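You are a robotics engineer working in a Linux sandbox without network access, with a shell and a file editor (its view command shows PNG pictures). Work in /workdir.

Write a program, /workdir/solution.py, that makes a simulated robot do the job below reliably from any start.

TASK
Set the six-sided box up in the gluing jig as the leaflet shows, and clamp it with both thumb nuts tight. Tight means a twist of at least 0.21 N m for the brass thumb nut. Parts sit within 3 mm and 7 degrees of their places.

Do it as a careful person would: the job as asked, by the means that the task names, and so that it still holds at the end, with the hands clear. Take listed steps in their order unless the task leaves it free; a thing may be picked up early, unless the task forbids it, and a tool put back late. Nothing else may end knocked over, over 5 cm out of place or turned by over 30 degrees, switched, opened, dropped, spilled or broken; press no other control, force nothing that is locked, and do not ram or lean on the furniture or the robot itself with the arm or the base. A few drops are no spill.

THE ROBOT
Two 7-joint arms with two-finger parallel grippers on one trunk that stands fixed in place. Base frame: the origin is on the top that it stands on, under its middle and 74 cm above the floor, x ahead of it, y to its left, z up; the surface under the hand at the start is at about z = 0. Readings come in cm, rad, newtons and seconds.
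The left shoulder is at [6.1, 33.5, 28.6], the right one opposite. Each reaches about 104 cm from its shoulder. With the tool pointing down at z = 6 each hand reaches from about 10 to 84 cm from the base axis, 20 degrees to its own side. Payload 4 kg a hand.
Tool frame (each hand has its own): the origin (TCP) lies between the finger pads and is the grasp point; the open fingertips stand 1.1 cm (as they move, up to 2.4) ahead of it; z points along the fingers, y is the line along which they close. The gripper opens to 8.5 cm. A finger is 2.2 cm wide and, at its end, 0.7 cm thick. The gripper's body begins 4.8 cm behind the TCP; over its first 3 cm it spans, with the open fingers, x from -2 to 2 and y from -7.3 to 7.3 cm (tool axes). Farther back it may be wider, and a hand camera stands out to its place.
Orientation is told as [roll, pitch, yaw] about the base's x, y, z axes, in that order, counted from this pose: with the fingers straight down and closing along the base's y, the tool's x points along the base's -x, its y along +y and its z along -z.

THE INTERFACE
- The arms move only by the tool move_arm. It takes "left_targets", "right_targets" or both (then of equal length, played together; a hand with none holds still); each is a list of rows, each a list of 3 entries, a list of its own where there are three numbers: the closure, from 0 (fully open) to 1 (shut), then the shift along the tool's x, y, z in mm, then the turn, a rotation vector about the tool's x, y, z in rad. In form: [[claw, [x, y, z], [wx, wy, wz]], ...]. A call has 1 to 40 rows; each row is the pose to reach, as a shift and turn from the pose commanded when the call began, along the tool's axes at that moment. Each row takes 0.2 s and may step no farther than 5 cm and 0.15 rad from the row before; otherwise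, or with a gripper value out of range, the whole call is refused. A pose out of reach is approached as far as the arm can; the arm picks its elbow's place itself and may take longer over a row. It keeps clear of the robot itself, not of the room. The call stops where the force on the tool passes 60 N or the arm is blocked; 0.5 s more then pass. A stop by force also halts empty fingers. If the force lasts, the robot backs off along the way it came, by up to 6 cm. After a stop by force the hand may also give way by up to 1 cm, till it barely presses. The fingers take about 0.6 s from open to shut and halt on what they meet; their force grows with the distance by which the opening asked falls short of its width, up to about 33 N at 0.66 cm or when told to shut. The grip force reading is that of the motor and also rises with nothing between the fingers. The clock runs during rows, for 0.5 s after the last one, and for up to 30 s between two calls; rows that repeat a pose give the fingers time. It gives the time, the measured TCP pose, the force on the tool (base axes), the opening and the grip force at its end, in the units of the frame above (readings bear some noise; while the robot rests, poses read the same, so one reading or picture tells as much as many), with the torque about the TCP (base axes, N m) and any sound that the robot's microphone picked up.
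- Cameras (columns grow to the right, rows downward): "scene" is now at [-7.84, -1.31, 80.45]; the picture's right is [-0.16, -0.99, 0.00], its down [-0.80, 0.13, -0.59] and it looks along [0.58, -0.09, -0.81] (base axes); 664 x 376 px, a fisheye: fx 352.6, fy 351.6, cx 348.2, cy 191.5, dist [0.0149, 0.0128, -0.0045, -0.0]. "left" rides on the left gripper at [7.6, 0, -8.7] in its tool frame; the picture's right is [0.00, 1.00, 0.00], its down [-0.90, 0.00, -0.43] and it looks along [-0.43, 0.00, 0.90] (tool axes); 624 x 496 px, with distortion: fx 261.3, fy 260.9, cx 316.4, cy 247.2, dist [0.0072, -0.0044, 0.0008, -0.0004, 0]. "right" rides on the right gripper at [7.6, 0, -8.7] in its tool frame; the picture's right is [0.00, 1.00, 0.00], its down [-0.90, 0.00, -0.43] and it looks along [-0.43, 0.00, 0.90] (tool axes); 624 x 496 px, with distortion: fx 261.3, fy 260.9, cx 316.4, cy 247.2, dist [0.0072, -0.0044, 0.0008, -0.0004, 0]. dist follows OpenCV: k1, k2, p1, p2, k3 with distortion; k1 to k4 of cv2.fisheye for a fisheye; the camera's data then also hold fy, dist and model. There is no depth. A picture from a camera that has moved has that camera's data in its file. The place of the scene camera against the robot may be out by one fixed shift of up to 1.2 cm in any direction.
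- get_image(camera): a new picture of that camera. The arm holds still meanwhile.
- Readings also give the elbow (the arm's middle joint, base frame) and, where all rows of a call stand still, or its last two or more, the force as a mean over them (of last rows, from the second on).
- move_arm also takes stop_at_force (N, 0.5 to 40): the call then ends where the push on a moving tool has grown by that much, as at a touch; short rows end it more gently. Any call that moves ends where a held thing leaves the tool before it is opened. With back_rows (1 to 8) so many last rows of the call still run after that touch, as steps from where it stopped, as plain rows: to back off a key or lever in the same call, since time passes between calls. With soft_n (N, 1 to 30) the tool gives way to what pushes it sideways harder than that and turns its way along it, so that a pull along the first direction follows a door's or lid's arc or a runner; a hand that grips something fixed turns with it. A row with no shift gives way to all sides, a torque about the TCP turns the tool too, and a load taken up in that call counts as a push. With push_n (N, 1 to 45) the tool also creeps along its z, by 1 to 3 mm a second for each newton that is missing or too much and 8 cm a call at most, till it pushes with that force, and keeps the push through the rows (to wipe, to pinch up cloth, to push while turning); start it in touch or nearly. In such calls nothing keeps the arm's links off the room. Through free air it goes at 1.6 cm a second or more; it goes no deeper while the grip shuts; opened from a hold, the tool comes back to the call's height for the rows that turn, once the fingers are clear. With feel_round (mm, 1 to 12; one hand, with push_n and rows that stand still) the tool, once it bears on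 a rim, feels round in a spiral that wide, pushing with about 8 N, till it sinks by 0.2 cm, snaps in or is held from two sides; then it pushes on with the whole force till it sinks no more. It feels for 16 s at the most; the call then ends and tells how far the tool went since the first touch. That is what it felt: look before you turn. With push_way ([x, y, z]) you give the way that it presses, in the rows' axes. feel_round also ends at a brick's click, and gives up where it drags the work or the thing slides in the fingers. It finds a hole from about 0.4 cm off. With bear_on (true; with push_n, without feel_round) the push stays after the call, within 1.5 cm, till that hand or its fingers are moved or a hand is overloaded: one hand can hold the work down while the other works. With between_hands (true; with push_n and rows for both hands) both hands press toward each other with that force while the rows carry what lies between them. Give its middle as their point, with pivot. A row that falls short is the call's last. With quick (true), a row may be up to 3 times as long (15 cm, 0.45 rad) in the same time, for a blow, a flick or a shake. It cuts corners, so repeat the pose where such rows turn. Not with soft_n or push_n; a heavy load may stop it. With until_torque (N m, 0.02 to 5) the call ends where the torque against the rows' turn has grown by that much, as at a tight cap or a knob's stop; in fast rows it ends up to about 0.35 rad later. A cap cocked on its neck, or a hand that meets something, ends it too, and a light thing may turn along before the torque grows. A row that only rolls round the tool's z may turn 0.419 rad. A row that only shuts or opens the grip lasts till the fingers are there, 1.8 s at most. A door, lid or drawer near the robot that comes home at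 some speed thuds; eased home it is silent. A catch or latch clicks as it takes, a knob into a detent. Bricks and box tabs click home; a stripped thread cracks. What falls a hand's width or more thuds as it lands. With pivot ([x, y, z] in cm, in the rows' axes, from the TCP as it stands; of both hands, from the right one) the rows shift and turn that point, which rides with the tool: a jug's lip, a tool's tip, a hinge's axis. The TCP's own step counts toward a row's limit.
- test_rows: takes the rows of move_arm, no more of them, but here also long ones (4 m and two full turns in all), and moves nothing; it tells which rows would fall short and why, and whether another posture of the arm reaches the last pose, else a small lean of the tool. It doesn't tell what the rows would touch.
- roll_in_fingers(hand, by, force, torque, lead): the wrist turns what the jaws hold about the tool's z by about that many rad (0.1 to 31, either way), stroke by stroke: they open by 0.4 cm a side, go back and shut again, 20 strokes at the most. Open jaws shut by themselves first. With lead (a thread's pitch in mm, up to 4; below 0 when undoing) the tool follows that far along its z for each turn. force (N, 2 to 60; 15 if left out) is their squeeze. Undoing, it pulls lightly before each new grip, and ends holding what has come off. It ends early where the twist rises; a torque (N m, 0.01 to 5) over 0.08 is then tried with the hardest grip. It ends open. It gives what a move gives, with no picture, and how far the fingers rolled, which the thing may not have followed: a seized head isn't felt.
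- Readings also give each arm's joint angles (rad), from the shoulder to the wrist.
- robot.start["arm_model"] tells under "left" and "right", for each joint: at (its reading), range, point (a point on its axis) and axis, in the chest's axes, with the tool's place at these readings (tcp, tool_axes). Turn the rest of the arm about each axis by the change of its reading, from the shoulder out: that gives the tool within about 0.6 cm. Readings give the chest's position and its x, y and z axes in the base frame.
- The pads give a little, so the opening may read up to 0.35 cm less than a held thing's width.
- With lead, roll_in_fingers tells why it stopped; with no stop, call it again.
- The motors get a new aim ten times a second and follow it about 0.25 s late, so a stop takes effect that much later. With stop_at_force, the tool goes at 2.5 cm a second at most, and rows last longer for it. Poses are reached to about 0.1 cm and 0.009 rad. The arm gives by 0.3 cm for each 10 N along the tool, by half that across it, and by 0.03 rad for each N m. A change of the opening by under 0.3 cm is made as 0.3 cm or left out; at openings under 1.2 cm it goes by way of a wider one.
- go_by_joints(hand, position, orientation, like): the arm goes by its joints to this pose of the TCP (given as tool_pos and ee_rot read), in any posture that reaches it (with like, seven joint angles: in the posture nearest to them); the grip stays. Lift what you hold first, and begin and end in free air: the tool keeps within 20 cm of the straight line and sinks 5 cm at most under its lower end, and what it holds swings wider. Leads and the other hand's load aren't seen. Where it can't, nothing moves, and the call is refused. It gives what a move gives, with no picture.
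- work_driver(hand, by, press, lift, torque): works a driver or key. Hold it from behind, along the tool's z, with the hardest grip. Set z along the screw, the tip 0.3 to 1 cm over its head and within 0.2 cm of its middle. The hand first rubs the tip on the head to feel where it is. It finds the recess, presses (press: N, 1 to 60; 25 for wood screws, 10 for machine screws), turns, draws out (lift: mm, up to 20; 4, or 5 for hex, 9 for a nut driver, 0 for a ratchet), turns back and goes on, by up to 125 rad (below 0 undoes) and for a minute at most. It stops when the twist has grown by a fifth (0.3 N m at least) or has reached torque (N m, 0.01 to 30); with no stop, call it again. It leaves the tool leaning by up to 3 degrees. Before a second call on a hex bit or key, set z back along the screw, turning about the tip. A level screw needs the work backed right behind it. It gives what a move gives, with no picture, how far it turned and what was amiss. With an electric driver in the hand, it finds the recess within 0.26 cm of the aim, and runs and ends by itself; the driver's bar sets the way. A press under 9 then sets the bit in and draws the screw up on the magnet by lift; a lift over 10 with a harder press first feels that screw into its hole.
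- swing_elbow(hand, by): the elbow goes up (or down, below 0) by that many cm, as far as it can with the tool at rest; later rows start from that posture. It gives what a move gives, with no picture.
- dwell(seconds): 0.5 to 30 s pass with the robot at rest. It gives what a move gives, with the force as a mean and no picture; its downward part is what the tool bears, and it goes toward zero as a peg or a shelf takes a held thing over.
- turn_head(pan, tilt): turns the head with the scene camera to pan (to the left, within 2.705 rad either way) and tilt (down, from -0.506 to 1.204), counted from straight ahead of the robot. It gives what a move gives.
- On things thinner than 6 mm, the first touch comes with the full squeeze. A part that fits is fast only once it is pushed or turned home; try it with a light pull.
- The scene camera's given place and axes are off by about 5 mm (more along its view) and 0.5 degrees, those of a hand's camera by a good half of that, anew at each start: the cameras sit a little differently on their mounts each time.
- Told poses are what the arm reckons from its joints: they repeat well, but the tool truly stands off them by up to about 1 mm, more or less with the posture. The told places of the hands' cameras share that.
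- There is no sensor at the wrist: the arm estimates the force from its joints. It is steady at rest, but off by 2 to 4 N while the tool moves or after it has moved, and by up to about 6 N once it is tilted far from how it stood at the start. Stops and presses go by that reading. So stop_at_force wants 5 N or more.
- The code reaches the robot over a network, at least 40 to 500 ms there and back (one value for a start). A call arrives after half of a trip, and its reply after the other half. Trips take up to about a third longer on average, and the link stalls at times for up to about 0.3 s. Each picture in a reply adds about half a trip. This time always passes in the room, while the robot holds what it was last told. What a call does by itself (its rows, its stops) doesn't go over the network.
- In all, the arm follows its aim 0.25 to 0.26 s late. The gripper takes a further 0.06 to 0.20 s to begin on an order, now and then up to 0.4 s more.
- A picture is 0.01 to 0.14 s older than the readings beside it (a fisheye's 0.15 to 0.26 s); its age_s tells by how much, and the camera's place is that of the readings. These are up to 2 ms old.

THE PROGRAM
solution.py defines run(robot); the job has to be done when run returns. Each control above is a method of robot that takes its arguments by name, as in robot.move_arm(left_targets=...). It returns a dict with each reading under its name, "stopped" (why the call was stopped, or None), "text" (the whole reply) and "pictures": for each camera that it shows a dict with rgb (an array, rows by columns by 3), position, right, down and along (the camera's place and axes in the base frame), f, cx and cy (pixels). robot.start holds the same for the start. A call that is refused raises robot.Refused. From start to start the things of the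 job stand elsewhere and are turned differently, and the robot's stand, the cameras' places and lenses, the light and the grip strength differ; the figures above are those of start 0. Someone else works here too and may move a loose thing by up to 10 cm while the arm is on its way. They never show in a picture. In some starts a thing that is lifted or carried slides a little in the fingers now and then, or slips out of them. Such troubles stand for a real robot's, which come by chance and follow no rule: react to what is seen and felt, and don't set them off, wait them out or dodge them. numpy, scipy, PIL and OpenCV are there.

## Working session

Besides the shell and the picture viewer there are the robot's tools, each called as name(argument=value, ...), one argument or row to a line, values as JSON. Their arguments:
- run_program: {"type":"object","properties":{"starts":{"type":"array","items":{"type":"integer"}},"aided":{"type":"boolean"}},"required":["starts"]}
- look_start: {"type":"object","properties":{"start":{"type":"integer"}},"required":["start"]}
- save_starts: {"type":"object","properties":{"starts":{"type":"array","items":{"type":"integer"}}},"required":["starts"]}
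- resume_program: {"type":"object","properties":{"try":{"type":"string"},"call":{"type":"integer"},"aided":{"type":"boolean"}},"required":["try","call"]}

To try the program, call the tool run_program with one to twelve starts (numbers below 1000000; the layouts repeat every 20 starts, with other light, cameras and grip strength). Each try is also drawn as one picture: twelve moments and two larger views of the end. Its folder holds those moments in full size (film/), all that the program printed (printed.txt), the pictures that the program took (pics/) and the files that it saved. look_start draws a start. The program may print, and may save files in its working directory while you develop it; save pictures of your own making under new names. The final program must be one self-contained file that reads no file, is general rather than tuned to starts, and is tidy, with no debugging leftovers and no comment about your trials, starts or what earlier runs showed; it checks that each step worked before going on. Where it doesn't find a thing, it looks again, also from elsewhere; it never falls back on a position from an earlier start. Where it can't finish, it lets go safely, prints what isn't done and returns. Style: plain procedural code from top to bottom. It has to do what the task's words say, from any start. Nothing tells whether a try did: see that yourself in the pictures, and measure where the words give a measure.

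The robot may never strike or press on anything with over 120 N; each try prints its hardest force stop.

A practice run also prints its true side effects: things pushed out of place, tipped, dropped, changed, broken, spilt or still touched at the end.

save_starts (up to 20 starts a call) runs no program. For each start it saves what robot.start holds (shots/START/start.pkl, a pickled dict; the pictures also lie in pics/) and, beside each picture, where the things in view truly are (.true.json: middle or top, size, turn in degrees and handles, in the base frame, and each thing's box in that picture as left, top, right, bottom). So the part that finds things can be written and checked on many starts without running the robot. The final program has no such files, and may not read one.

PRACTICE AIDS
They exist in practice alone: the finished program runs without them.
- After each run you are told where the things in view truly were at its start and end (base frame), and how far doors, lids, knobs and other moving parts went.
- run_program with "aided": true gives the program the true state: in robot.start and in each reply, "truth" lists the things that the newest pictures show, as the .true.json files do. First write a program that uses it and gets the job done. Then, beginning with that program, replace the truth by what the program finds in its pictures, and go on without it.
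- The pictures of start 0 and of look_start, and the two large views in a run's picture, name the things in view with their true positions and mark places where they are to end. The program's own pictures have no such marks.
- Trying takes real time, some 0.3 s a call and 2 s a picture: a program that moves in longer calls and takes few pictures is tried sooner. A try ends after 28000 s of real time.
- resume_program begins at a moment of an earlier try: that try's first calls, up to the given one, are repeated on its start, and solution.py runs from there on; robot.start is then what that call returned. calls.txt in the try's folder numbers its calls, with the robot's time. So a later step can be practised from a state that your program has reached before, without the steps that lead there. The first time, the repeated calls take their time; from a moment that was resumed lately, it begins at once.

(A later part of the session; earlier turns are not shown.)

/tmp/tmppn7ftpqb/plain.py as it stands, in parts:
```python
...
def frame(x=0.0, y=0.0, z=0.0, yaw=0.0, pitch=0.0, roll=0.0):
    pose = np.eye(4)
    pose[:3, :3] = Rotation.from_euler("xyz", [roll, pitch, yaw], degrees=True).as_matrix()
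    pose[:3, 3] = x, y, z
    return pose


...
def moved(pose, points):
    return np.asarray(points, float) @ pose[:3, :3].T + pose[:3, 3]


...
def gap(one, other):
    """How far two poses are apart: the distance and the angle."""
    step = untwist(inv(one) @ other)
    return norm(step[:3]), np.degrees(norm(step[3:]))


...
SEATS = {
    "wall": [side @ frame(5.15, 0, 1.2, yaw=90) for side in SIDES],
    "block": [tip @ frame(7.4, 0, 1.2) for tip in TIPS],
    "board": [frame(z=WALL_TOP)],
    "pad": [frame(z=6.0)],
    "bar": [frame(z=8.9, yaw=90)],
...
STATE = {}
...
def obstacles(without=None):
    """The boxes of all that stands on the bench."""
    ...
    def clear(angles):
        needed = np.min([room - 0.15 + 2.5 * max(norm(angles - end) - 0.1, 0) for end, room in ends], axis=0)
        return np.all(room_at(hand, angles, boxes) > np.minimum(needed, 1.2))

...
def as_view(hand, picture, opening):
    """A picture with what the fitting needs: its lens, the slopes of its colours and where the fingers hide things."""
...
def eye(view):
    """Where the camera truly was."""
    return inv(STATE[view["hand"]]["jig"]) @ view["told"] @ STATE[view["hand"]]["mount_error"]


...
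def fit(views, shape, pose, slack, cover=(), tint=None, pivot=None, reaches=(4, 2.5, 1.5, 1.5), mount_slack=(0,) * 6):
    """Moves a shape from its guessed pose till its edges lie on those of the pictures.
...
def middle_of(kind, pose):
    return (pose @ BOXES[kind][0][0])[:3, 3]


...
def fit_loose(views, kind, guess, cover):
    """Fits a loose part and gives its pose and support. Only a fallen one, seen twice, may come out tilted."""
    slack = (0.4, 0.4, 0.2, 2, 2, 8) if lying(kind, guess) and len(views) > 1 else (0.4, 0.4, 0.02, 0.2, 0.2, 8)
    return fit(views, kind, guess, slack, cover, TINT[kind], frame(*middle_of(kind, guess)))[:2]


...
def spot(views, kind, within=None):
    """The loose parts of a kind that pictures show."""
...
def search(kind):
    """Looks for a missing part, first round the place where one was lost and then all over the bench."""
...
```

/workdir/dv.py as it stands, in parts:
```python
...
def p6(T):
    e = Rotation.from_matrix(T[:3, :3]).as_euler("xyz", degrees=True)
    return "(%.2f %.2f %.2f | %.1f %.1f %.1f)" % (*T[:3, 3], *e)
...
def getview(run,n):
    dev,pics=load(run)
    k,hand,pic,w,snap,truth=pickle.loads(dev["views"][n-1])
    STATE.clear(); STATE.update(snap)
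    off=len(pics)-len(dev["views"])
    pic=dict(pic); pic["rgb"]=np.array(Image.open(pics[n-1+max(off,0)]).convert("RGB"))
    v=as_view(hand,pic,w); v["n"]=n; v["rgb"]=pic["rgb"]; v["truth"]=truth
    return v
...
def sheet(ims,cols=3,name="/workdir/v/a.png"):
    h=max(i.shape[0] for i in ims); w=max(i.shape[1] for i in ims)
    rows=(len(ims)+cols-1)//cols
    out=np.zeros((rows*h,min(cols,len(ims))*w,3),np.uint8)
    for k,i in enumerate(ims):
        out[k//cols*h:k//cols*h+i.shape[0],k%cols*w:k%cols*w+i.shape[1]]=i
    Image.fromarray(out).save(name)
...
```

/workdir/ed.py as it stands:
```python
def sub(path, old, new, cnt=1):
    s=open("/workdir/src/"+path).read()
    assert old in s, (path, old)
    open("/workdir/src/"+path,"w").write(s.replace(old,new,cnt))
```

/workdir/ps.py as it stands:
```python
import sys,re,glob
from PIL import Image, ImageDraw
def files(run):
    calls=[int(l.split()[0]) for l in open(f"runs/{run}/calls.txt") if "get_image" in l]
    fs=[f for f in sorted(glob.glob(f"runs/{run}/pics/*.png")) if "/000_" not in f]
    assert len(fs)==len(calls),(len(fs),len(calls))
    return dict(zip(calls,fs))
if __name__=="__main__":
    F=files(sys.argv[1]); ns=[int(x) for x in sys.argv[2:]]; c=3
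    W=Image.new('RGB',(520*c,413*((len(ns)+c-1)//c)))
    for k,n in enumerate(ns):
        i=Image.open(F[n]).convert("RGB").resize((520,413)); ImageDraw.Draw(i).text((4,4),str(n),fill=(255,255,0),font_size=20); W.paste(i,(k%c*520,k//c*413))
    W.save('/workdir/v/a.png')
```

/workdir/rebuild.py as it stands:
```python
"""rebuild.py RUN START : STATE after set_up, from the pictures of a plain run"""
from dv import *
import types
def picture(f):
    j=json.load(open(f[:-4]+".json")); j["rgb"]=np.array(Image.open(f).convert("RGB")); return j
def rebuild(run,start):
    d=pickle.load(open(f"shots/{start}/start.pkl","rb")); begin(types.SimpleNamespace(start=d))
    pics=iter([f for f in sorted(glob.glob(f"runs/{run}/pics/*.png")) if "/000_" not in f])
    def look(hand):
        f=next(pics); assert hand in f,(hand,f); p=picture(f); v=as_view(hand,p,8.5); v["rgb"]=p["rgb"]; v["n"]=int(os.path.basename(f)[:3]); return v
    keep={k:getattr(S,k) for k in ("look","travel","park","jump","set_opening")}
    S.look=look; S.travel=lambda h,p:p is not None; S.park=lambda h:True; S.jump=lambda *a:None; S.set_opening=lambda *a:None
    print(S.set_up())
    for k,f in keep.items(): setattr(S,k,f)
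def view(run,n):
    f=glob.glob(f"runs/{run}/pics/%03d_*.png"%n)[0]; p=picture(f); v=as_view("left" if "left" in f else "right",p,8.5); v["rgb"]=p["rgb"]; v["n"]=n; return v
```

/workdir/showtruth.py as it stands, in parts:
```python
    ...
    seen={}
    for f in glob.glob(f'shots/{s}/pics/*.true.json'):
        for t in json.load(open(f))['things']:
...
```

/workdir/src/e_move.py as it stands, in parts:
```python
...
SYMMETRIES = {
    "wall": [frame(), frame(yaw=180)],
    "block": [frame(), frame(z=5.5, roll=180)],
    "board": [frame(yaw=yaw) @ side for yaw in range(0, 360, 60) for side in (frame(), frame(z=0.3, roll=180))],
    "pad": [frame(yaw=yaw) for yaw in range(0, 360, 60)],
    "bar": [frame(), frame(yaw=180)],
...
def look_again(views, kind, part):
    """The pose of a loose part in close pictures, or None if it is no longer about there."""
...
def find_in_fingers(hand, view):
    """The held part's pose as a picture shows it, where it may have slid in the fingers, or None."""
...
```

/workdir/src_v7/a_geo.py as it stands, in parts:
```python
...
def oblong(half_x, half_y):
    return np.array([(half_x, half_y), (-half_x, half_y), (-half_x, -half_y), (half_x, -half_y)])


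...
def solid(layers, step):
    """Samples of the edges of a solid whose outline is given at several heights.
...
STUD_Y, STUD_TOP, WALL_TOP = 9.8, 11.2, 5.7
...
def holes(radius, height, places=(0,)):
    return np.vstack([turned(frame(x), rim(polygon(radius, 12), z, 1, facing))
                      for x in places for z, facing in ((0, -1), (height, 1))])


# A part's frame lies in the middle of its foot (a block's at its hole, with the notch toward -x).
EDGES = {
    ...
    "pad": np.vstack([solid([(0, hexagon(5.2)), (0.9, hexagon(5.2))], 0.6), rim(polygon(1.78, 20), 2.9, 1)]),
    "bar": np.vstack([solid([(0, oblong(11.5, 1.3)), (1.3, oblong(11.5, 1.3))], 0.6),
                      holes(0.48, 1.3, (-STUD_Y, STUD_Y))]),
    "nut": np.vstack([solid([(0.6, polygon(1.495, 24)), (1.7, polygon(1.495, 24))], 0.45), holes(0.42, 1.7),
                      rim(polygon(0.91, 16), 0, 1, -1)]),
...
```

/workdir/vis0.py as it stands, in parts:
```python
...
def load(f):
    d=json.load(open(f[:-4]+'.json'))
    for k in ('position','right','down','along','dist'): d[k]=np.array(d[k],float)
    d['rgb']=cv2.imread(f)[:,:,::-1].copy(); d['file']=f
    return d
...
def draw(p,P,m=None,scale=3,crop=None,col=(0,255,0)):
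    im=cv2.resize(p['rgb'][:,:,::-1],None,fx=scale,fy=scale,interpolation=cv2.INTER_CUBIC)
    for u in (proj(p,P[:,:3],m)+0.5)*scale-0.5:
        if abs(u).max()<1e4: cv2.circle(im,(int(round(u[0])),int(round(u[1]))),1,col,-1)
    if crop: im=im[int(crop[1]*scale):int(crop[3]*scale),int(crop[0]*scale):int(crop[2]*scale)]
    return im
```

```bash
cd /workdir && cat >> rebuild.py <<'E'
import ps
def at_call(run,c,w=8.5):
    f=ps.files(run)[c]; p=picture(f); v=as_view("left" if "left" in f else "right",p,w); v["rgb"]=p["rgb"]; v["n"]=c; return v
E
cat > z4.py <<'E'
from rebuild import *
rebuild("037_start116",116)
J=STATE["right"]["jig"]
print(p6(J),{k:len(v) for k,v in STATE["loose"].items()})
print("bar",[p6(J@p) for p in STATE["loose"]["bar"]])
STATE["loose"].update(wall=[],block=[],board=[],pad=[]); STATE["seated"].update({k:dict(enumerate(SEATS[k])) for k in ("wall","block","board","pad")})
pickle.dump({"marks":{384:pickle.dumps({k:v for k,v in STATE.items() if k!="robot"})}},open("runs/037_start116/dev.pkl","wb"))
part=STATE["loose"]["bar"][0]
v=at_call("037_start116",387)
f=look_again([v],"bar",part); print(p6(J@f),fit_loose([v],"bar",f,obstacles(without=part))[1])
T=inv(J)@frame(18.5,-17.5,J[2,3],yaw=-11); g,s=fit_loose([v],"bar",T,obstacles(without=part)); print(p6(J@g),s)
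ims=[draw(v,[("bar",f,G),("bar",g,R)],scale=1.5,crop="all")]
for c in [c for c in ps.files("037_start116") if 28<c<42]:
    w=at_call("037_start116",c)
    if w["hand"]=="right":
        sp=spot([w],"bar"); print(c,[(p6(J@p),round(fit_loose([w],"bar",p,STATE["fixed"])[1],2)) for p in sp], fit_loose([w],"bar",T,STATE["fixed"])[1])
        if sp: ims.append(draw(w,[("bar",p,G) for p in sp]+[("bar",T,R)],scale=1.5,crop="all"))
sheet(ims,2)
E
python3 -W ignore z4.py
```

```text
True
(27.01 -1.01 0.01 | 0.0 -0.0 -0.0) {'wall': 6, 'block': 6, 'board': 1, 'pad': 1, 'bar': 1, 'nut': 2}
bar ['(19.80 -17.67 0.00 | -0.0 -0.0 168.4)']
(19.83 -17.70 -0.01 | -0.0 -0.0 168.5) 0.7352941176470589
(18.51 -17.44 0.01 | -0.0 -0.0 -11.5) 0.8660714285714286
29 [('(9.76 -15.71 0.00 | 0.0 0.0 168.5)', np.float64(0.95))] 0.9888888888888889
31 [('(18.57 -17.36 0.00 | -0.1 0.0 168.7)', np.float64(0.92))] 0.9196428571428571
33 [('(19.80 -17.67 0.00 | -0.0 -0.0 168.4)', np.float64(0.65))] 0.971830985915493
```

View /workdir/v/a.png

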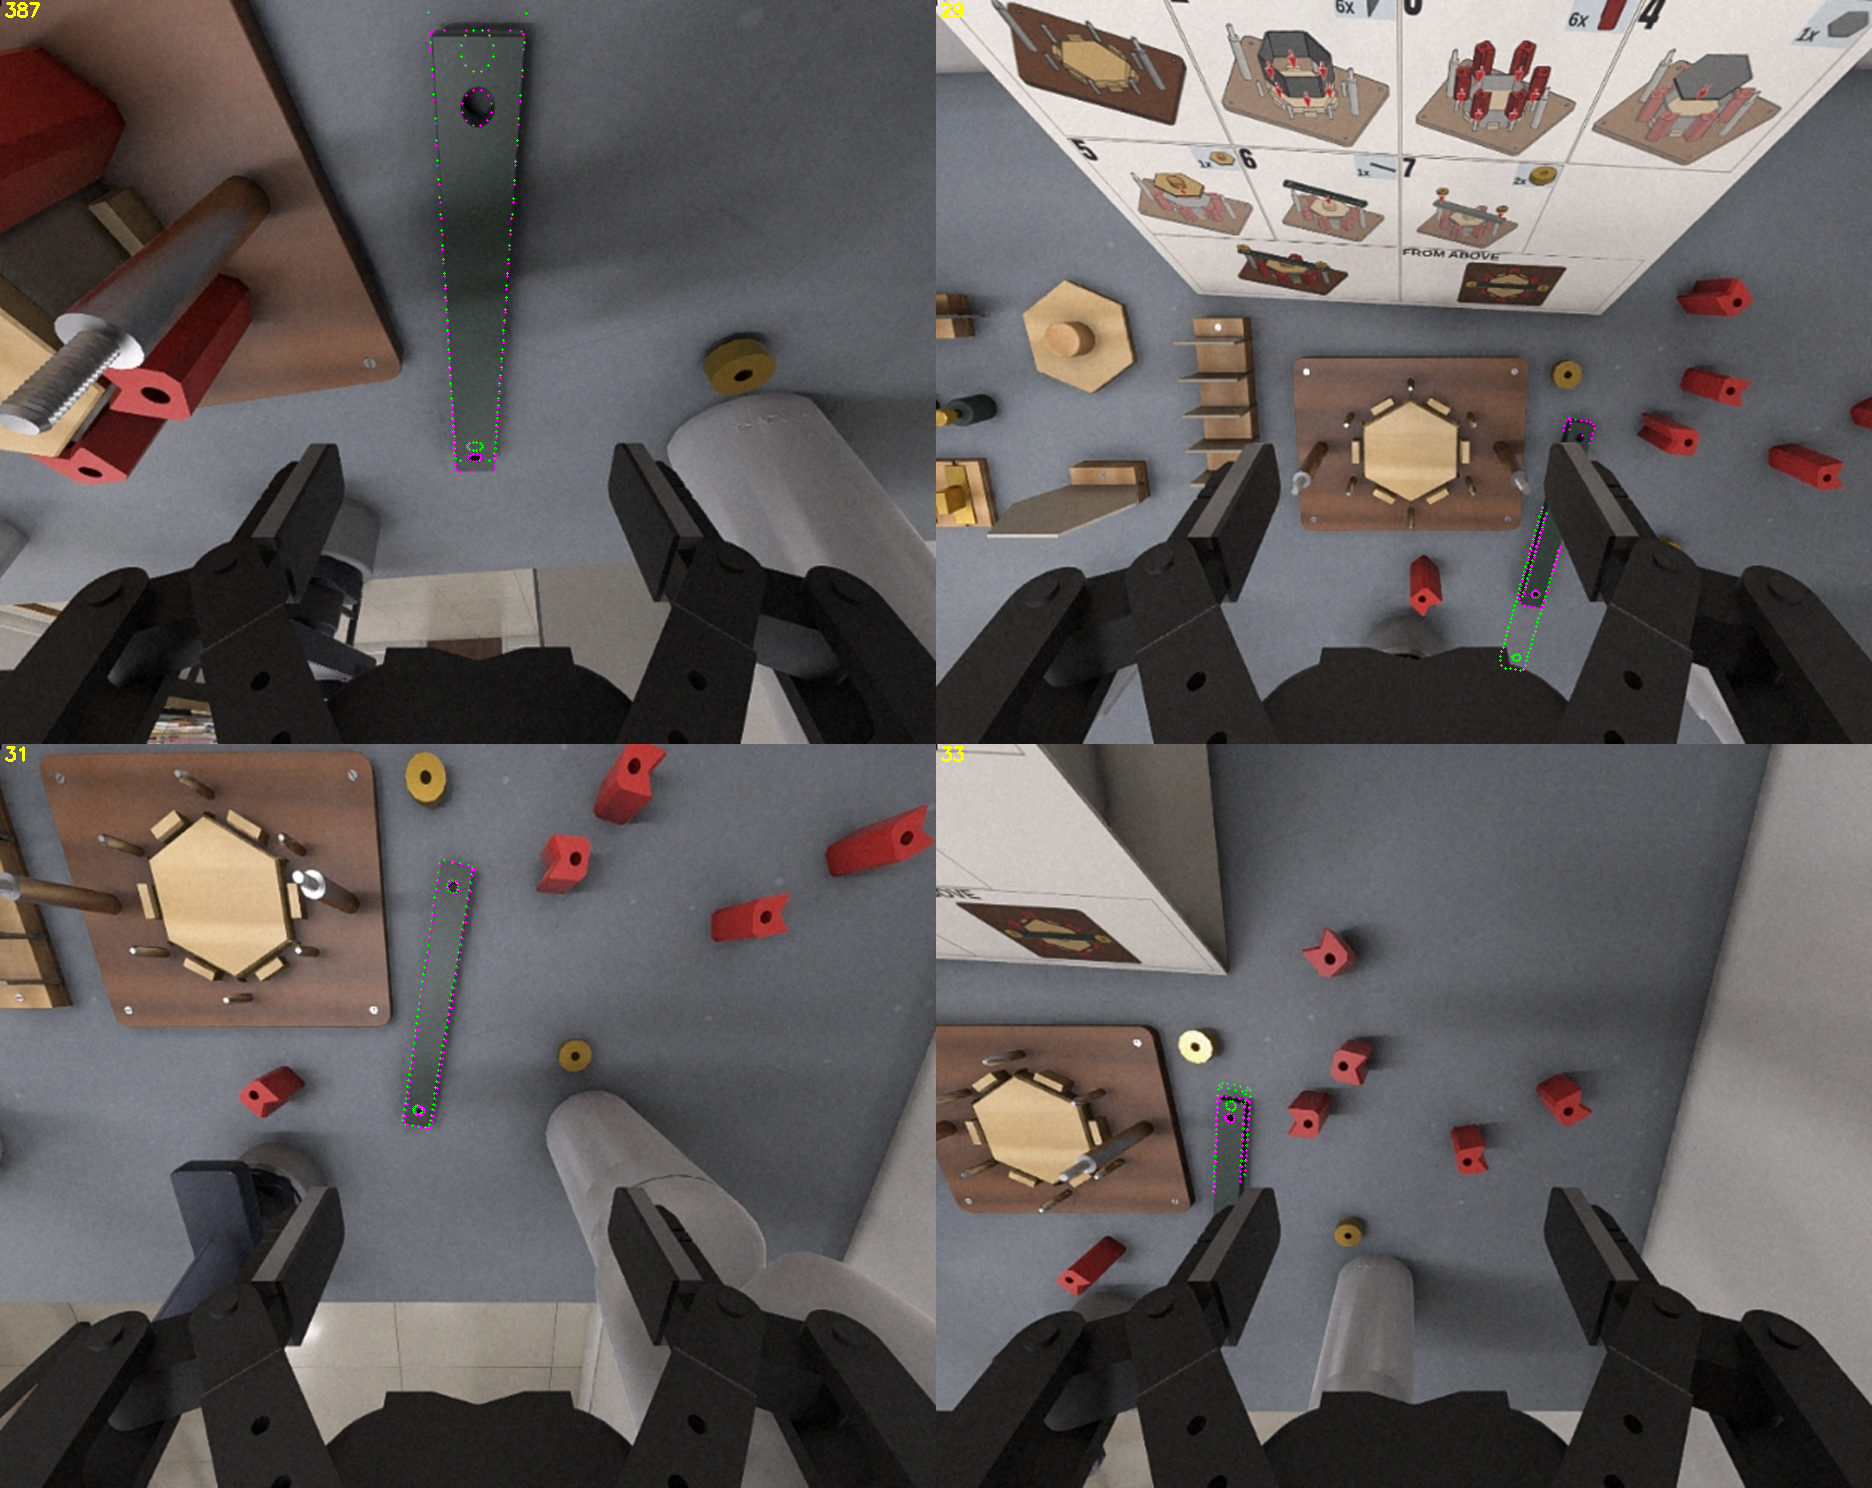

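save_starts(
  starts=[80,81,82,83,85,86,88,90,92,94,97,100,105,107,109,110,111,113,115,118],
)

```text
shots/80: start.pkl, pics/000_scene.true.json, pics/000_right.true.json, pics/000_left.true.json
shots/81: start.pkl, pics/000_scene.true.json, pics/000_right.true.json, pics/000_left.true.json
shots/82: start.pkl, pics/000_scene.true.json, pics/000_right.true.json, pics/000_left.true.json
shots/83: start.pkl, pics/000_scene.true.json, pics/000_right.true.json, pics/000_left.true.json
shots/85: start.pkl, pics/000_scene.true.json, pics/000_right.true.json, pics/000_left.true.json
shots/86: start.pkl, pics/000_scene.true.json, pics/000_right.true.json, pics/000_left.true.json
shots/88: start.pkl, pics/000_scene.true.json, pics/000_right.true.json, pics/000_left.true.json
shots/90: start.pkl, pics/000_scene.true.json, pics/000_right.true.json, pics/000_left.true.json
shots/92: start.pkl, pics/000_scene.true.json, pics/000_right.true.json, pics/000_left.true.json
shots/94: start.pkl, pics/000_scene.true.json, pics/000_right.true.json, pics/000_left.true.json
shots/97: start.pkl, pics/000_scene.true.json, pics/000_right.true.json, pics/000_left.true.json
shots/100: start.pkl, pics/000_scene.true.json, pics/000_right.true.json, pics/000_left.true.json
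shots/105: start.pkl, pics/000_scene.true.json, pics/000_right.true.json, pics/000_left.true.json
shots/107: start.pkl, pics/000_scene.true.json, pics/000_right.true.json, pics/000_left.true.json
shots/109: start.pkl, pics/000_scene.true.json, pics/000_right.true.json, pics/000_left.true.json
shots/110: start.pkl, pics/000_scene.true.json, pics/000_right.true.json, pics/000_left.true.json
shots/111: start.pkl, pics/000_scene.true.json, pics/000_right.true.json, pics/000_left.true.json
shots/113: start.pkl, pics/000_scene.true.json, pics/000_right.true.json, pics/000_left.true.json
shots/115: start.pkl, pics/000_scene.true.json, pics/000_right.true.json, pics/000_left.true.json
shots/118: start.pkl, pics/000_scene.true.json, pics/000_right.true.json, pics/000_left.true.json
```

save_starts(
  starts=[119],
)

```text
shots/119: start.pkl, pics/000_scene.true.json, pics/000_right.true.json, pics/000_left.true.json
```

```bash
cd /workdir && grep -h " bar \|bar True\|bar False" runs/032_*/log.txt | grep -v "^.*MARK" | cut -c1-200 | head -40; grep -A6 "pick right bar True" runs/032_start58/log.txt | cut -c1-200
```

```text
[33 116s] spot pic 15 bar (26.54 -29.86 -0.00 | 0.0 0.0 141.0)
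[380 839s] look_again bar pic 74 support 0.32 at (26.13 -30.27 -0.00 | 0.0 -0.1 144.4) -> (26.55 -29.85 -0.03 | 0.0 -0.2 140.9) moved 0.03 0.2
[386 849s] pick right bar True width 2.60 part (26.54 -29.86 -0.00 | 0.0 0.0 141.0) grip (0.42 -0.00 2.81 | 0.0 -10.0 180.0)
[390 859s] TRUE held green clamp bar off in part axes [0.1  0.02 0.02] tilt 0 yaw 90.0 believed (37.02 9.00 13.93 | -0.2 0.0 90.2)
[397 872s] check_seat bar True pic 76 support 0.80 at (0.00 0.02 8.95 | 0.3 -0.6 90.3) off (0.02 -0.00 0.05 | 0.3 -0.6 0.3)
[439 952s] TRUE held green clamp bar off in part axes [-0.02 -9.94 -7.22] tilt 0 yaw 90.0 believed (36.96 -0.82 16.01 | 0.2 0.1 180.0)
[33 122s] spot pic 15 bar (20.67 -21.83 0.00 | -0.0 0.0 20.0)
[359 874s] look_again bar pic 77 support 0.29 at (20.52 -21.49 -0.01 | -0.0 -0.0 22.6) -> (20.68 -21.89 -0.01 | -0.0 -0.1 20.0) moved 0.06 0.1
[365 886s] pick right bar True width 2.60 part (20.67 -21.83 0.00 | -0.0 0.0 20.0) grip (-1.92 0.00 2.81 | 0.0 10.0 180.0)
[369 895s] TRUE held green clamp bar off in part axes [ 0.01 -0.01 -0.02] tilt 0 yaw 90.0 believed (36.99 -1.01 13.87 | 0.2 -0.1 89.7)
[376 909s] check_seat bar True pic 79 support 0.85 at (-0.06 -0.05 8.92 | -0.3 -1.0 89.7) off (-0.05 0.06 0.02 | -0.3 -1.0 -0.3)
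[440 1056s] TRUE held green clamp bar off in part axes [-8.36  4.83 -7.26] tilt 0 yaw 90.0 believed (36.97 8.77 15.98 | 0.2 0.1 119.7)
[31 123s] spot pic 14 bar (-3.25 -50.61 -0.01 | -0.1 -0.1 14.3)
[33 128s] spot pic 15 bar (-3.27 -50.65 -0.00 | 0.0 0.0 14.3)
[364 1008s] look_again bar pic 78 support 0.28 at (-3.39 -50.12 -0.00 | -0.0 -0.1 17.2) -> (-3.26 -50.61 -0.01 | -0.0 -0.1 14.3) moved 0.04 0.1
[370 1020s] pick right bar True width 2.60 part (-3.27 -50.65 -0.00 | 0.0 0.0 14.3) grip (1.92 -0.00 2.81 | 0.0 -10.0 180.0)
[372 1025s] TRUE held green clamp bar off in part axes [-0.02 -0.01 -0.1 ] tilt 0 yaw -90.0 believed (36.99 -10.98 13.95 | 0.3 -0.2 90.1)
[379 1040s] check_seat bar True pic 80 support 0.82 at (0.03 0.00 8.96 | 0.0 -0.5 90.0) off (0.00 -0.03 0.06 | 0.0 -0.5 -0.0)
[389 1063s] TRUE held green clamp bar off in part axes [ 8.49 -4.85 -7.36] tilt 0 yaw -90.0 believed (37.02 -20.81 16.05 | -0.1 -0.3 119.8)
[33 111s] spot pic 15 bar (19.52 -36.45 0.00 | -0.0 0.0 125.6)
[358 817s] look_again bar pic 76 support 0.30 at (19.30 -36.62 -0.01 | -0.0 0.2 127.5) -> (19.52 -36.47 -0.02 | -0.0 0.2 125.9) moved 0.03 0.4
[364 826s] pick right bar False width 0.00 part (19.52 -36.45 0.00 | -0.0 0.0 125.6) grip (-1.92 0.00 2.81 | 0.0 -10.0 0.0)
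[371 840s] spot pic 78 bar (19.38 -36.79 -0.04 | 0.1 0.0 123.2)
[373 844s] look_again bar pic 79 support 0.27 at (19.01 -37.04 -0.04 | 0.1 0.1 125.7) -> (19.40 -36.78 -0.06 | 0.1 0.1 123.1) moved 0.03 0.0
[379 854s] pick right bar True width 2.60 part (19.38 -36.79 -0.04 | 0.1 0.0 123.2) grip (-1.92 0.00 2.81 | 0.0 -10.0 0.0)
[381 859s] TRUE held green clamp bar off in part axes [ 0.09 -0.03  0.02] tilt 0 yaw -90.0 believed (36.98 -5.99 13.93 | -0.1 0.1 90.0)
[388 871s] check_seat bar True pic 81 support 0.66 at (0.04 0.06 8.88 | 0.1 -0.3 90.1) off (0.06 -0.04 -0.02 | 0.1 -0.3 0.1)
[419 941s] TRUE held green clamp bar off in part axes [-9.72 -0.04 -7.27] tilt 0 yaw -90.0 believed (36.95 3.81 16.04 | -0.1 -0.1 90.0)
[33 127s] spot pic 15 bar (16.59 -39.17 0.01 | -0.0 0.1 85.2)
[375 993s] look_again bar pic 79 support 0.20 at (16.55 -39.50 0.01 | -0.0 0.0 89.7) -> (16.56 -39.16 0.02 | -0.0 -0.1 84.9) moved 0.03 0.3
[381 1005s] pick right bar True width 2.60 part (16.59 -39.17 0.01 | -0.0 0.1 85.2) grip (-1.92 0.00 2.81 | 0.0 -10.0 0.0)
[384 1014s] TRUE held green clamp bar off in part axes [-0.04  0.11  0.16] tilt 0 yaw -91.0 believed (31.89 -5.94 13.79 | -0.1 0.1 -90.1)
[391 1028s] check_seat bar True pic 81 support 0.73 at (-0.01 -0.02 8.92 | 0.2 0.4 -90.0) off (0.02 -0.01 0.02 | 0.2 0.4 0.0)
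[453 1179s] TRUE held green clamp bar off in part axes [-8.52  4.8  -7.18] tilt 0 yaw -90.0 believed (31.91 3.88 15.93 | 0.1 -0.1 120.0)
[33 113s] spot pic 15 bar (18.00 -31.24 0.00 | -0.1 0.0 154.9)
[364 817s] look_again bar pic 76 support 0.27 at (17.85 -31.72 0.01 | -0.1 -0.1 158.0) -> (18.03 -31.29 0.00 | -0.1 -0.0 155.4) moved 0.07 0.4
[370 827s] pick right bar True width 2.61 part (18.00 -31.24 0.00 | -0.1 0.0 154.9) grip (-1.92 0.00 2.81 | 0.0 -10.0 0.0)
[373 833s] TRUE held green clamp bar off in part axes [-0.02  0.01 -0.07] tilt 0 yaw 90.0 believed (36.99 -1.02 13.92 | -0.3 0.2 -89.9)
[380 845s] check_seat bar True pic 78 support 0.79 at (-0.05 0.04 8.90 | 0.5 -0.6 -90.2) off (-0.04 -0.05 0.00 | 0.5 -0.6 -0.2)
[391 863s] TRUE held green clamp bar off in part axes [ 9.83  0.13 -7.21] tilt 0 yaw 90.0 believed (37.01 -10.82 15.98 | 0.1 0.1 89.8)
[365 886s] pick right bar True width 2.60 part (20.67 -21.83 0.00 | -0.0 0.0 20.0) grip (-1.92 0.00 2.81 | 0.0 10.0 180.0)
[369 895s] TRUE held green clamp bar off in part axes [ 0.01 -0.01 -0.02] tilt 0 yaw 90.0 believed (36.99 -1.01 13.87 | 0.2 -0.1 89.7)
[369 895s] measure_grip right True pic 78 support 0.86 change in part frame (-0.05 -0.03 -0.03 | 0.0 0.2 0.0)
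[369 895s] jig_in pic 78 support 0.97 at (0.01 -0.01 0.00 | 0.0 0.0 0.0)
[372 904s] lower_into True off (0.00 0.03 0.01 | 0.2 0.0 -0.1) force [-1.3, -1.8, 0.9]
[372 904s] insert True
[376 909s] check_seat bar True pic 79 support 0.85 at (-0.06 -0.05 8.92 | -0.3 -1.0 89.7) off (-0.05 0.06 0.02 | -0.3 -1.0 -0.3)
```

```bash
cd /workdir && cat > z5.py <<'E'
"""state after set_up for the plain runs, with the bar's true pose"""
from rebuild import *
out={}
for run in sorted(glob.glob("runs/03[47]_*"))[int(sys.argv[1])::2]:
    run=run[5:]; s=int(run.split("start")[1])
    try: rebuild(run,s)
    except Exception as e: print(run,"rebuild failed",repr(e)); continue
    t=[t for f in glob.glob(f'shots/{s}/pics/*.true.json') for t in json.load(open(f))['things'] if "clamp bar" in t["name"]][0]
    T=inv(STATE["right"]["jig"])@frame(*t["centre"][:2],STATE["right"]["jig"][2,3],yaw=t["yaw"])
    out[run]=(pickle.dumps({k:v for k,v in STATE.items() if k!="robot"}),T)
    print(run,{k:len(v) for k,v in STATE["loose"].items()},[(inv(T)@p)[:2,3] for p in STATE["loose"]["bar"]],flush=True)
pickle.dump(out,open("v/states%s.pkl"%sys.argv[1],"wb"))
E
(python3 -W ignore z5.py 0 > v/z0.txt & python3 -W ignore z5.py 1 > v/z1.txt; wait); cat v/z0.txt v/z1.txt | grep -v ^True
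```

```text
034_start80 {'wall': 6, 'block': 6, 'board': 1, 'pad': 1, 'bar': 1, 'nut': 2} [array([0.11, 0.06])]
034_start82 {'wall': 6, 'block': 6, 'board': 1, 'pad': 1, 'bar': 1, 'nut': 2} [array([0.03, 0.18])]
034_start85 {'wall': 6, 'block': 6, 'board': 1, 'pad': 1, 'bar': 1, 'nut': 2} [array([-0.06,  0.05])]
034_start88 {'wall': 6, 'block': 6, 'board': 1, 'pad': 1, 'bar': 1, 'nut': 2} [array([-0.06, -0.13])]
034_start92 {'wall': 6, 'block': 6, 'board': 1, 'pad': 1, 'bar': 1, 'nut': 2} [array([0.01, 0.02])]
034_start97 {'wall': 6, 'block': 6, 'board': 1, 'pad': 1, 'bar': 1, 'nut': 2} [array([-0.1 ,  0.08])]
037_start100 {'wall': 6, 'block': 6, 'board': 1, 'pad': 1, 'bar': 1, 'nut': 2} [array([0.01, 0.07])]
037_start105 {'wall': 6, 'block': 6, 'board': 1, 'pad': 1, 'bar': 1, 'nut': 2} [array([-0.05, -0.04])]
037_start109 {'wall': 6, 'block': 6, 'board': 1, 'pad': 1, 'bar': 1, 'nut': 2} [array([2.23, 0.12])]
037_start111 {'wall': 6, 'block': 6, 'board': 1, 'pad': 1, 'bar': 1, 'nut': 2} [array([0.03, 0.05])]
037_start115 {'wall': 6, 'block': 6, 'board': 1, 'pad': 1, 'bar': 1, 'nut': 2} [array([0.04, 0.12])]
037_start118 {'wall': 6, 'block': 6, 'board': 1, 'pad': 1, 'bar': 1, 'nut': 2} [array([ 0.01, -0.01])]
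034_start81 {'wall': 6, 'block': 6, 'board': 1, 'pad': 1, 'bar': 1, 'nut': 2} [array([-0.02,  0.06])]
034_start83 {'wall': 6, 'block': 6, 'board': 1, 'pad': 1, 'bar': 1, 'nut': 2} [array([-0.04, -0.09])]
034_start86 {'wall': 6, 'block': 6, 'board': 1, 'pad': 1, 'bar': 1, 'nut': 2} [array([-0.04, -0.14])]
034_start90 {'wall': 6, 'block': 6, 'board': 1, 'pad': 1, 'bar': 1, 'nut': 2} [array([-0.02,  0.11])]
034_start94 {'wall': 6, 'block': 6, 'board': 1, 'pad': 1, 'bar': 1, 'nut': 2} [array([-0.03,  0.14])]
034_start99 {'wall': 6, 'block': 6, 'board': 1, 'pad': 1, 'bar': 1, 'nut': 2} [array([-0.06,  0.12])]
037_start104 {'wall': 6, 'block': 6, 'board': 1, 'pad': 1, 'bar': 1, 'nut': 2} [array([-0.03,  0.19])]
037_start107 {'wall': 6, 'block': 6, 'board': 1, 'pad': 1, 'bar': 1, 'nut': 2} [array([-0.01,  0.12])]
037_start110 {'wall': 6, 'block': 6, 'board': 1, 'pad': 1, 'bar': 1, 'nut': 2} [array([-0.  ,  0.05])]
037_start113 {'wall': 6, 'block': 6, 'board': 1, 'pad': 1, 'bar': 1, 'nut': 2} [array([0.03, 0.2 ])]
037_start116 {'wall': 6, 'block': 6, 'board': 1, 'pad': 1, 'bar': 1, 'nut': 2} [array([1.31, 0.08])]
037_start119 {'wall': 6, 'block': 6, 'board': 1, 'pad': 1, 'bar': 1, 'nut': 2} [array([ 0.07, -0.02])]
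```

```bash
cd /workdir && cat > z6.py <<'E'
from rebuild import *
import re
def err(p,T):
    d=min((inv(T)@p@u for u in SYMMETRIES["bar"]),key=lambda d:gap(np.eye(4),d)[1]); return "%.2f,%.2f,%.1f°"%(d[0,3],d[1,3],gap(np.eye(4),d)[1])
mode=sys.argv[1]
if mode=="spot":
  for k in (0,1):
    for run,(snap,T) in pickle.load(open(f"v/states{k}.pkl","rb")).items():
        STATE.clear(); STATE.update(pickle.loads(snap)); txt=""
        F=ps.files(run); cs=sorted(F); first=[i for i,c in enumerate(cs) if "right" in F[c]][0]
        for c in cs[first+6:first+15]:
            if "left" in F[c]: break
            v=at_call(run,c); txt+=" %d[%s]"%(c," ".join(err(p,T)+"(%.2f)"%fit_loose([v],"bar",p,STATE["fixed"])[1] for p in spot([v],"bar")))
        print(run,txt,flush=True)
else:
  for run in sorted(glob.glob("runs/032_*")):
    L=open(run+"/log.txt").read()
    n1=int(re.findall(r"look_again bar pic (\d+)",L)[-1]); m=re.search(r"pick right bar True.*?measure_grip right True pic (\d+).*?check_seat bar True pic (\d+)",L,re.S)
    v=getview(run,n1); part=STATE["loose"]["bar"][0]; f=look_again([v],"bar",part); txt="look %.2f:"%fit_loose([v],"bar",f,obstacles(without=part))[1]
    for dx in (0,1.3,-2.2,5,-8):
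        wrong=part@frame(dx,0.2,yaw=1); STATE["loose"]["bar"]=[wrong]; g=look_again([v],"bar",wrong); txt+=" "+("None" if g is None else err(g,f))
    v=getview(run,int(m[1])); h="right"; load=STATE[h]["load"]; g0=load["grip"]; ref=find_in_fingers(h,v)
    t=[t for t in v["truth"] if "clamp bar" in t["name"]][0]; true=moved(inv(STATE[h]["jig"]),t["centre"])
    txt+=" | held true %s:"%((true-middle_of("bar",ref))@ref[:3,:3])
    for dx in (0.4,1.3,-2.2):
        load["grip"]=g0@frame(dx); g=find_in_fingers(h,v); txt+=" "+("None" if g is None else err(g,ref))
    v=getview(run,int(m[2])); seat=SEATS["bar"][0]
    txt+=" | seat"+"".join(" %.2f"%fit([v],"bar",seat@frame(dx),(0.2,0.2,0.17,2,2,4),obstacles(),"green")[1] for dx in (0,1.3,-2.2))
    print(run[9:],txt,flush=True)
E
(python3 -W ignore z6.py spot > v/z0.txt & python3 -W ignore z6.py near > v/z1.txt; wait); cat v/z0.txt v/z1.txt
```

```text
034_start80  29[-0.03,-0.05,0.4°(0.99)] 31[] 33[0.11,0.06,0.6°(0.73)]
034_start82  29[0.07,0.07,0.3°(0.99)] 31[] 33[0.03,0.18,0.3°(0.65)]
034_start85  29[-0.06,0.04,0.1°(0.95)] 31[] 33[-0.06,0.05,0.1°(0.97)]
034_start88  29[-0.04,-0.02,0.5°(0.99)] 31[] 33[-0.06,-0.13,0.7°(0.93)]
034_start92  29[0.08,-0.05,0.3°(0.95)] 31[] 33[0.01,0.02,0.8°(0.82)]
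034_start97  29[-0.02,0.10,0.4°(0.99)] 31[-0.09,0.01,0.2°(0.98)] 33[7.48,0.02,0.8°(0.71)] 35[] 37[-0.10,0.08,0.1°(0.81)]
037_start100  29[0.13,0.03,0.2°(0.99)] 31[] 33[0.01,0.07,0.4°(0.69)]
037_start105  29[-0.11,-0.04,0.2°(0.97)] 31[] 33[-0.05,-0.04,0.2°(0.94)]
037_start109  29[-0.10,0.30,0.1°(1.00)] 31[2.23,0.12,0.1°(0.68)]
037_start111  29[0.20,-0.07,0.2°(0.99)] 31[0.10,-0.03,0.1°(0.69)] 33[0.03,0.05,0.2°(0.82)]
037_start115  29[0.18,0.05,0.3°(1.00)] 31[] 33[0.04,0.12,0.2°(0.89)]
037_start118  29[-3.15,-0.00,0.1°(0.71)] 31[] 33[0.01,-0.01,0.1°(0.93)]
034_start81  29[-0.13,-0.11,0.2°(1.00)] 31[] 33[-0.02,0.06,0.3°(0.88)]
034_start83  29[-0.02,-0.06,0.4°(0.96)] 31[-0.04,-0.09,0.4°(0.98)] 33[-0.04,-0.09,0.2°(0.84)]
034_start86  29[0.00,-0.02,0.4°(1.00)] 31[0.10,0.02,0.4°(1.00)] 33[-0.04,-0.14,0.3°(0.68)]
034_start90  29[-0.04,-0.03,0.5°(0.98)] 31[-0.01,-0.05,0.4°(0.98)] 33[-0.02,0.11,0.5°(0.86)]
034_start94  29[-0.07,0.03,0.1°(0.97)] 31[-0.01,0.07,0.1°(1.00)] 33[-0.03,0.14,0.1°(0.95)]
034_start99  29[-3.74,0.14,0.3°(0.76)] 31[-0.10,0.10,0.4°(0.99)] 33[-0.06,0.12,0.4°(0.77)]
037_start104  29[] 31[] 33[-0.03,0.19,0.5°(0.60)]
037_start107  29[0.01,0.13,0.5°(0.98)] 37[-0.06,0.15,0.5°(0.93)] 39[-0.05,0.17,0.4°(1.00)] 41[0.89,0.16,0.5°(0.73)] 44[] 46[-0.01,0.12,0.5°(1.00)]
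037_start110  29[0.04,-0.05,0.4°(1.00)] 31[0.01,-0.05,0.3°(0.98)] 33[-0.00,0.05,0.5°(0.91)]
037_start113  29[-0.03,0.06,0.4°(1.00)] 31[-0.07,0.07,0.5°(1.00)] 33[0.03,0.20,0.3°(0.98)]
037_start116  29[-8.92,0.09,0.5°(0.95)] 31[0.04,0.15,0.3°(0.92)] 33[1.31,0.08,0.6°(0.65)]
037_start119  29[0.17,-0.08,0.3°(0.99)] 31[0.10,0.05,0.3°(1.00)] 33[0.07,-0.02,0.1°(0.80)]
start45 look 0.75: None None None None None | held true [0.07 0.01 0.04]: 0.36,-0.00,0.6° 0.14,-0.00,0.3° -2.20,-0.00,0.2° | seat 0.77 0.64 0.56
start58 look 0.92: -0.00,-0.00,0.0° 1.26,-0.00,0.0° -2.03,-0.00,0.1° 4.95,-0.01,0.0° -8.08,-0.01,0.1° | held true [ 0.03 -0.02  0.  ]: 0.42,0.00,0.2° 1.34,-0.01,0.2° -2.11,-0.01,0.3° | seat 0.85 0.60 0.61
start59 look 0.93: 0.00,0.00,0.0° 0.92,-0.00,0.1° -1.71,-0.00,0.1° 4.99,-0.00,0.0° None | held true [ 0.02  0.04 -0.09]: 0.00,0.00,0.0° 0.06,0.01,0.2° -2.25,0.00,0.2° | seat 0.82 0.61 0.61
start60 look 0.84: 0.01,0.00,0.0° 0.95,-0.01,0.1° -2.15,0.13,0.3° 4.24,-0.00,0.1° -7.75,0.06,0.6° | held true [ 0.03 -0.03  0.04]: -0.00,-0.00,0.2° -0.00,0.00,0.2° -2.28,-0.00,0.0° | seat 0.67 0.44 0.41
start61 look 0.92: -0.00,-0.00,0.0° 1.28,0.00,0.0° -2.19,0.00,0.1° 5.00,-0.00,0.1° -8.00,0.00,0.1° | held true [0.02 0.07 0.18]: -0.05,0.00,0.5° 0.15,0.00,0.3° -2.14,0.00,0.0° | seat 0.73 0.56 0.59
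start62 look 0.92: 0.00,0.00,0.0° 0.94,-0.00,0.2° -2.15,-0.01,0.1° 5.33,0.00,0.1° -7.82,0.00,0.2° | held true [-0.02  0.02 -0.05]: -0.00,-0.00,0.0° 0.15,-0.00,0.2° -2.15,-0.00,0.1° | seat 0.79 0.56 0.57
start63 look 0.90: 0.00,-0.00,0.0° 1.17,-0.00,0.1° -2.31,-0.00,0.1° 4.49,0.00,0.0° -7.85,0.00,0.0° | held true [-0.11 -0.01  0.13]: -0.05,-0.00,0.3° 0.33,0.00,0.1° -2.20,-0.00,0.2° | seat 0.72 0.55 0.55
start64 look 0.81: -0.00,0.00,0.0° 2.10,-0.01,0.1° None 4.88,-0.00,0.1° None | held true [ 0.02 -0.04 -0.06]: -0.02,0.00,0.3° -0.00,0.00,0.4° -0.03,0.00,0.2° | seat 0.64 0.46 0.61
start66 look 0.92: 0.00,-0.00,0.0° 0.91,-0.00,0.1° -2.06,-0.01,0.0° 5.46,-0.00,0.1° None | held true [0.04 0.1  0.07]: 0.00,0.00,0.1° 0.16,-0.00,0.1° -2.08,-0.00,0.3° | seat 0.77 0.54 0.61
start67 look 0.84: 0.00,-0.00,0.0° 0.90,-0.00,0.1° -2.15,-0.00,0.2° 4.97,-0.00,0.2° -8.27,0.00,0.2° | held true [-0.01  0.04  0.03]: 0.34,-0.00,0.1° 0.14,0.00,0.1° -1.10,-0.00,0.1° | seat 0.75 0.59 0.57
start69 look 0.72: -0.07,0.00,0.1° 0.89,0.00,0.0° -1.73,0.00,0.0° 4.67,0.00,0.1° None | held true [0.09 0.11 0.01]: -0.00,0.00,0.0° 0.00,-0.00,0.0° -2.97,-0.00,0.1° | seat 0.84 0.56 0.57
start76 look 0.63: -0.66,-0.00,0.1° 1.25,0.01,0.1° -2.41,-0.00,0.0° 4.17,0.00,0.1° -8.40,-0.01,0.2° | held true [-0.1  -0.02  0.1 ]: 0.03,-0.00,0.0° 0.01,-0.00,0.1° -3.52,-0.00,0.1° | seat 0.70 0.57 0.58
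```

```bash
cd /workdir && python3 - <<'E'
from ed import sub
sub("a_geo.py",'''# A part's frame lies''','''def bar_ends():
    """The bar's edges near its ends. Those in between would match wherever the bar is slid along them."""
    rows = solid([(0, oblong(11.5, 1.3)), (1.3, oblong(11.5, 1.3))], 0.6)
    return rows[np.abs(rows[:, 0]) > 8.5]


# A part's frame lies''')
sub("a_geo.py",'''    "bar": np.vstack([solid([(0, oblong(11.5, 1.3)), (1.3, oblong(11.5, 1.3))], 0.6),
                      holes(0.48, 1.3, (-STUD_Y, STUD_Y))]),
''','''    "bar": np.vstack([bar_ends(), holes(0.48, 1.3, (-STUD_Y, STUD_Y))]),
''')
E
(python3 -W ignore z6.py spot > v/z0.txt & python3 -W ignore z6.py near > v/z1.txt; wait); cat v/z0.txt v/z1.txt
```

```text
034_start80  29[-0.04,-0.05,0.4°(0.97)] 31[] 33[0.11,0.06,0.5°(0.75)]
034_start82  29[0.07,0.07,0.3°(0.95)] 31[] 33[0.03,0.07,0.4°(0.80)]
034_start85  29[-0.06,0.04,0.1°(0.91)] 31[] 33[-0.07,0.12,0.4°(0.91)]
034_start88  29[-0.04,-0.02,0.5°(0.98)] 31[] 33[-0.06,-0.12,0.7°(0.82)]
034_start92  29[0.09,-0.04,0.2°(1.00)] 31[] 33[0.01,-0.05,0.7°(0.84)]
034_start97  29[-0.01,0.07,0.3°(1.00)] 31[-0.09,0.03,0.3°(0.96)] 33[0.32,-2.00,11.8°(0.91)] 35[] 37[-0.10,0.04,0.1°(0.88)]
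037_start100  29[0.13,0.03,0.2°(0.98)] 31[] 33[0.01,0.03,0.1°(0.68)]
037_start105  29[-0.11,-0.04,0.2°(0.95)] 31[] 33[-0.05,0.04,0.3°(0.97)]
037_start109  29[-0.10,0.29,0.1°(1.00)] 31[]
037_start111  29[0.20,-0.07,0.1°(0.98)] 31[0.09,-0.36,1.7°(0.80)] 33[0.02,-0.00,0.2°(0.93) 14.76,13.52,2.7°(0.50)]
037_start115  29[0.17,0.06,0.3°(1.00)] 31[] 33[0.04,0.11,0.3°(0.89)]
037_start118  29[] 31[] 33[0.01,-0.02,0.1°(0.82)]
034_start81  29[-0.14,-0.09,0.1°(1.00)] 31[] 33[-0.02,0.04,0.2°(0.91)]
034_start83  29[-0.02,-0.06,0.4°(0.90)] 31[-0.04,-0.08,0.3°(0.98)] 33[-0.04,-0.08,0.2°(0.82)]
034_start86  29[0.00,-0.04,0.4°(1.00)] 31[0.09,-0.23,0.9°(0.66)] 33[0.01,0.04,0.5°(0.80)]
034_start90  29[-0.04,-0.03,0.5°(0.94)] 31[-0.01,-0.06,0.4°(0.94)] 33[-0.04,-0.04,0.3°(0.82)]
034_start94  29[-0.07,0.03,0.1°(0.95)] 31[-0.02,0.07,0.0°(1.00)] 33[-0.03,0.14,0.1°(0.96)]
034_start99  29[] 31[-0.10,0.10,0.4°(0.98)] 33[-0.07,0.39,2.0°(0.80)]
037_start104  29[] 31[-62.17,24.04,33.1°(0.53)] 33[-0.05,-0.01,0.6°(0.89)]
037_start107  29[0.01,0.14,0.4°(0.95)] 37[-0.06,0.15,0.5°(0.98) 21.69,3.29,12.0°(0.57)] 39[-0.05,0.28,1.1°(1.00)] 41[-0.06,0.84,3.6°(0.86)] 44[] 46[-0.01,0.12,0.5°(1.00)]
037_start110  29[0.04,-0.05,0.4°(1.00)] 31[0.01,-0.06,0.3°(0.98)] 33[0.00,-0.10,0.3°(0.84)]
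037_start113  29[-0.03,-0.05,0.2°(1.00)] 31[-0.07,0.08,0.4°(1.00)] 33[0.03,0.18,0.4°(0.96)]
037_start116  29[-0.03,0.85,4.2°(0.77)] 31[0.03,0.10,0.4°(0.89)] 33[0.03,0.65,3.8°(0.97)]
037_start119  29[0.16,-0.55,2.5°(0.61)] 31[0.10,0.04,0.2°(1.00)] 33[0.06,0.50,3.2°(0.88)]
start45 look 0.87: 0.04,0.05,0.3° None None None None | held true [ 0.07 -0.    0.01]: 0.08,-0.03,0.7° 0.13,-0.03,0.7° None | seat 0.69 0.40 0.19
start58 look 0.92: -0.00,-0.00,0.0° None None None None | held true [ 0.03 -0.02 -0.  ]: 0.41,0.01,0.0° 0.20,-0.03,1.1° None | seat 0.77 0.39 0.33
start59 look 0.88: 0.00,0.00,0.0° None None None None | held true [ 0.02  0.05 -0.15]: -0.02,0.00,1.0° 0.01,0.00,0.3° None | seat 0.76 0.42 0.28
start60 look 0.83: -0.00,-0.00,0.0° None None None None | held true [ 0.02 -0.03  0.01]: 0.03,0.00,1.9° 0.06,0.00,5.0° None | seat 0.78 0.31 0.22
start61 look 0.83: -0.01,0.43,2.4° None None None None | held true [0.02 0.06 0.17]: -0.01,0.00,1.5° 0.14,0.01,5.6° None | seat 0.72 0.39 0.22
start62 look 0.83: 0.00,0.00,0.0° None None None None | held true [-0.02  0.01 -0.08]: -0.01,-0.00,0.5° 0.11,-0.00,5.8° None | seat 0.78 0.34 0.32
start63 look 0.87: 0.00,0.00,0.0° None None None None | held true [-0.08 -0.   -0.13]: -0.00,0.00,0.1° 0.11,-0.01,4.5° None | seat 0.69 0.36 0.30
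start64 look 0.87: -0.00,0.00,0.0° None None None None | held true [ 0.03 -0.04 -0.08]: -0.07,0.00,0.6° -0.09,-0.00,1.0° -0.01,-0.00,0.7° | seat 0.72 0.35 0.47
start66 look 0.88: -0.00,0.00,0.0° None None None None | held true [0.04 0.1  0.05]: 0.00,0.00,0.1° 0.18,-0.00,0.7° None | seat 0.70 0.41 0.24
start67 look 0.79: -0.00,0.00,0.0° None None None None | held true [-0.01  0.04 -0.02]: 0.00,0.00,0.1° 0.14,-0.00,0.2° None | seat 0.69 0.42 0.21Traceback (most recent call last):
  File "/workdir/z6.py", line 19, in <module>
    v=getview(run,n1); part=STATE["loose"]["bar"][0]; f=look_again([v],"bar",part); txt="look %.2f:"%fit_loose([v],"bar",f,obstacles(without=part))[1]
                                                                                                     ~~~~~~~~~^^^^^^^^^^^^^^^^^^^^^^^^^^^^^^^^^^^^^
  File "/tmp/tmpuh211opp/plain.py", line 801, in fit_loose
    return fit(views, kind, guess, slack, cover, TINT[kind], frame(*middle_of(kind, guess)))[:2]
                                                                    ~~~~~~~~~^^^^^^^^^^^^^
  File "/tmp/tmpuh211opp/plain.py", line 791, in middle_of
    return (pose @ BOXES[kind][0][0])[:3, 3]
            ~~~~~^~~~~~~~~~~~~~~~~~~
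ValueError: matmul: Input operand 0 does not have enough dimensions (has 0, gufunc core with signature (n?,k),(k,m?)->(n?,m?) requires 1)
```

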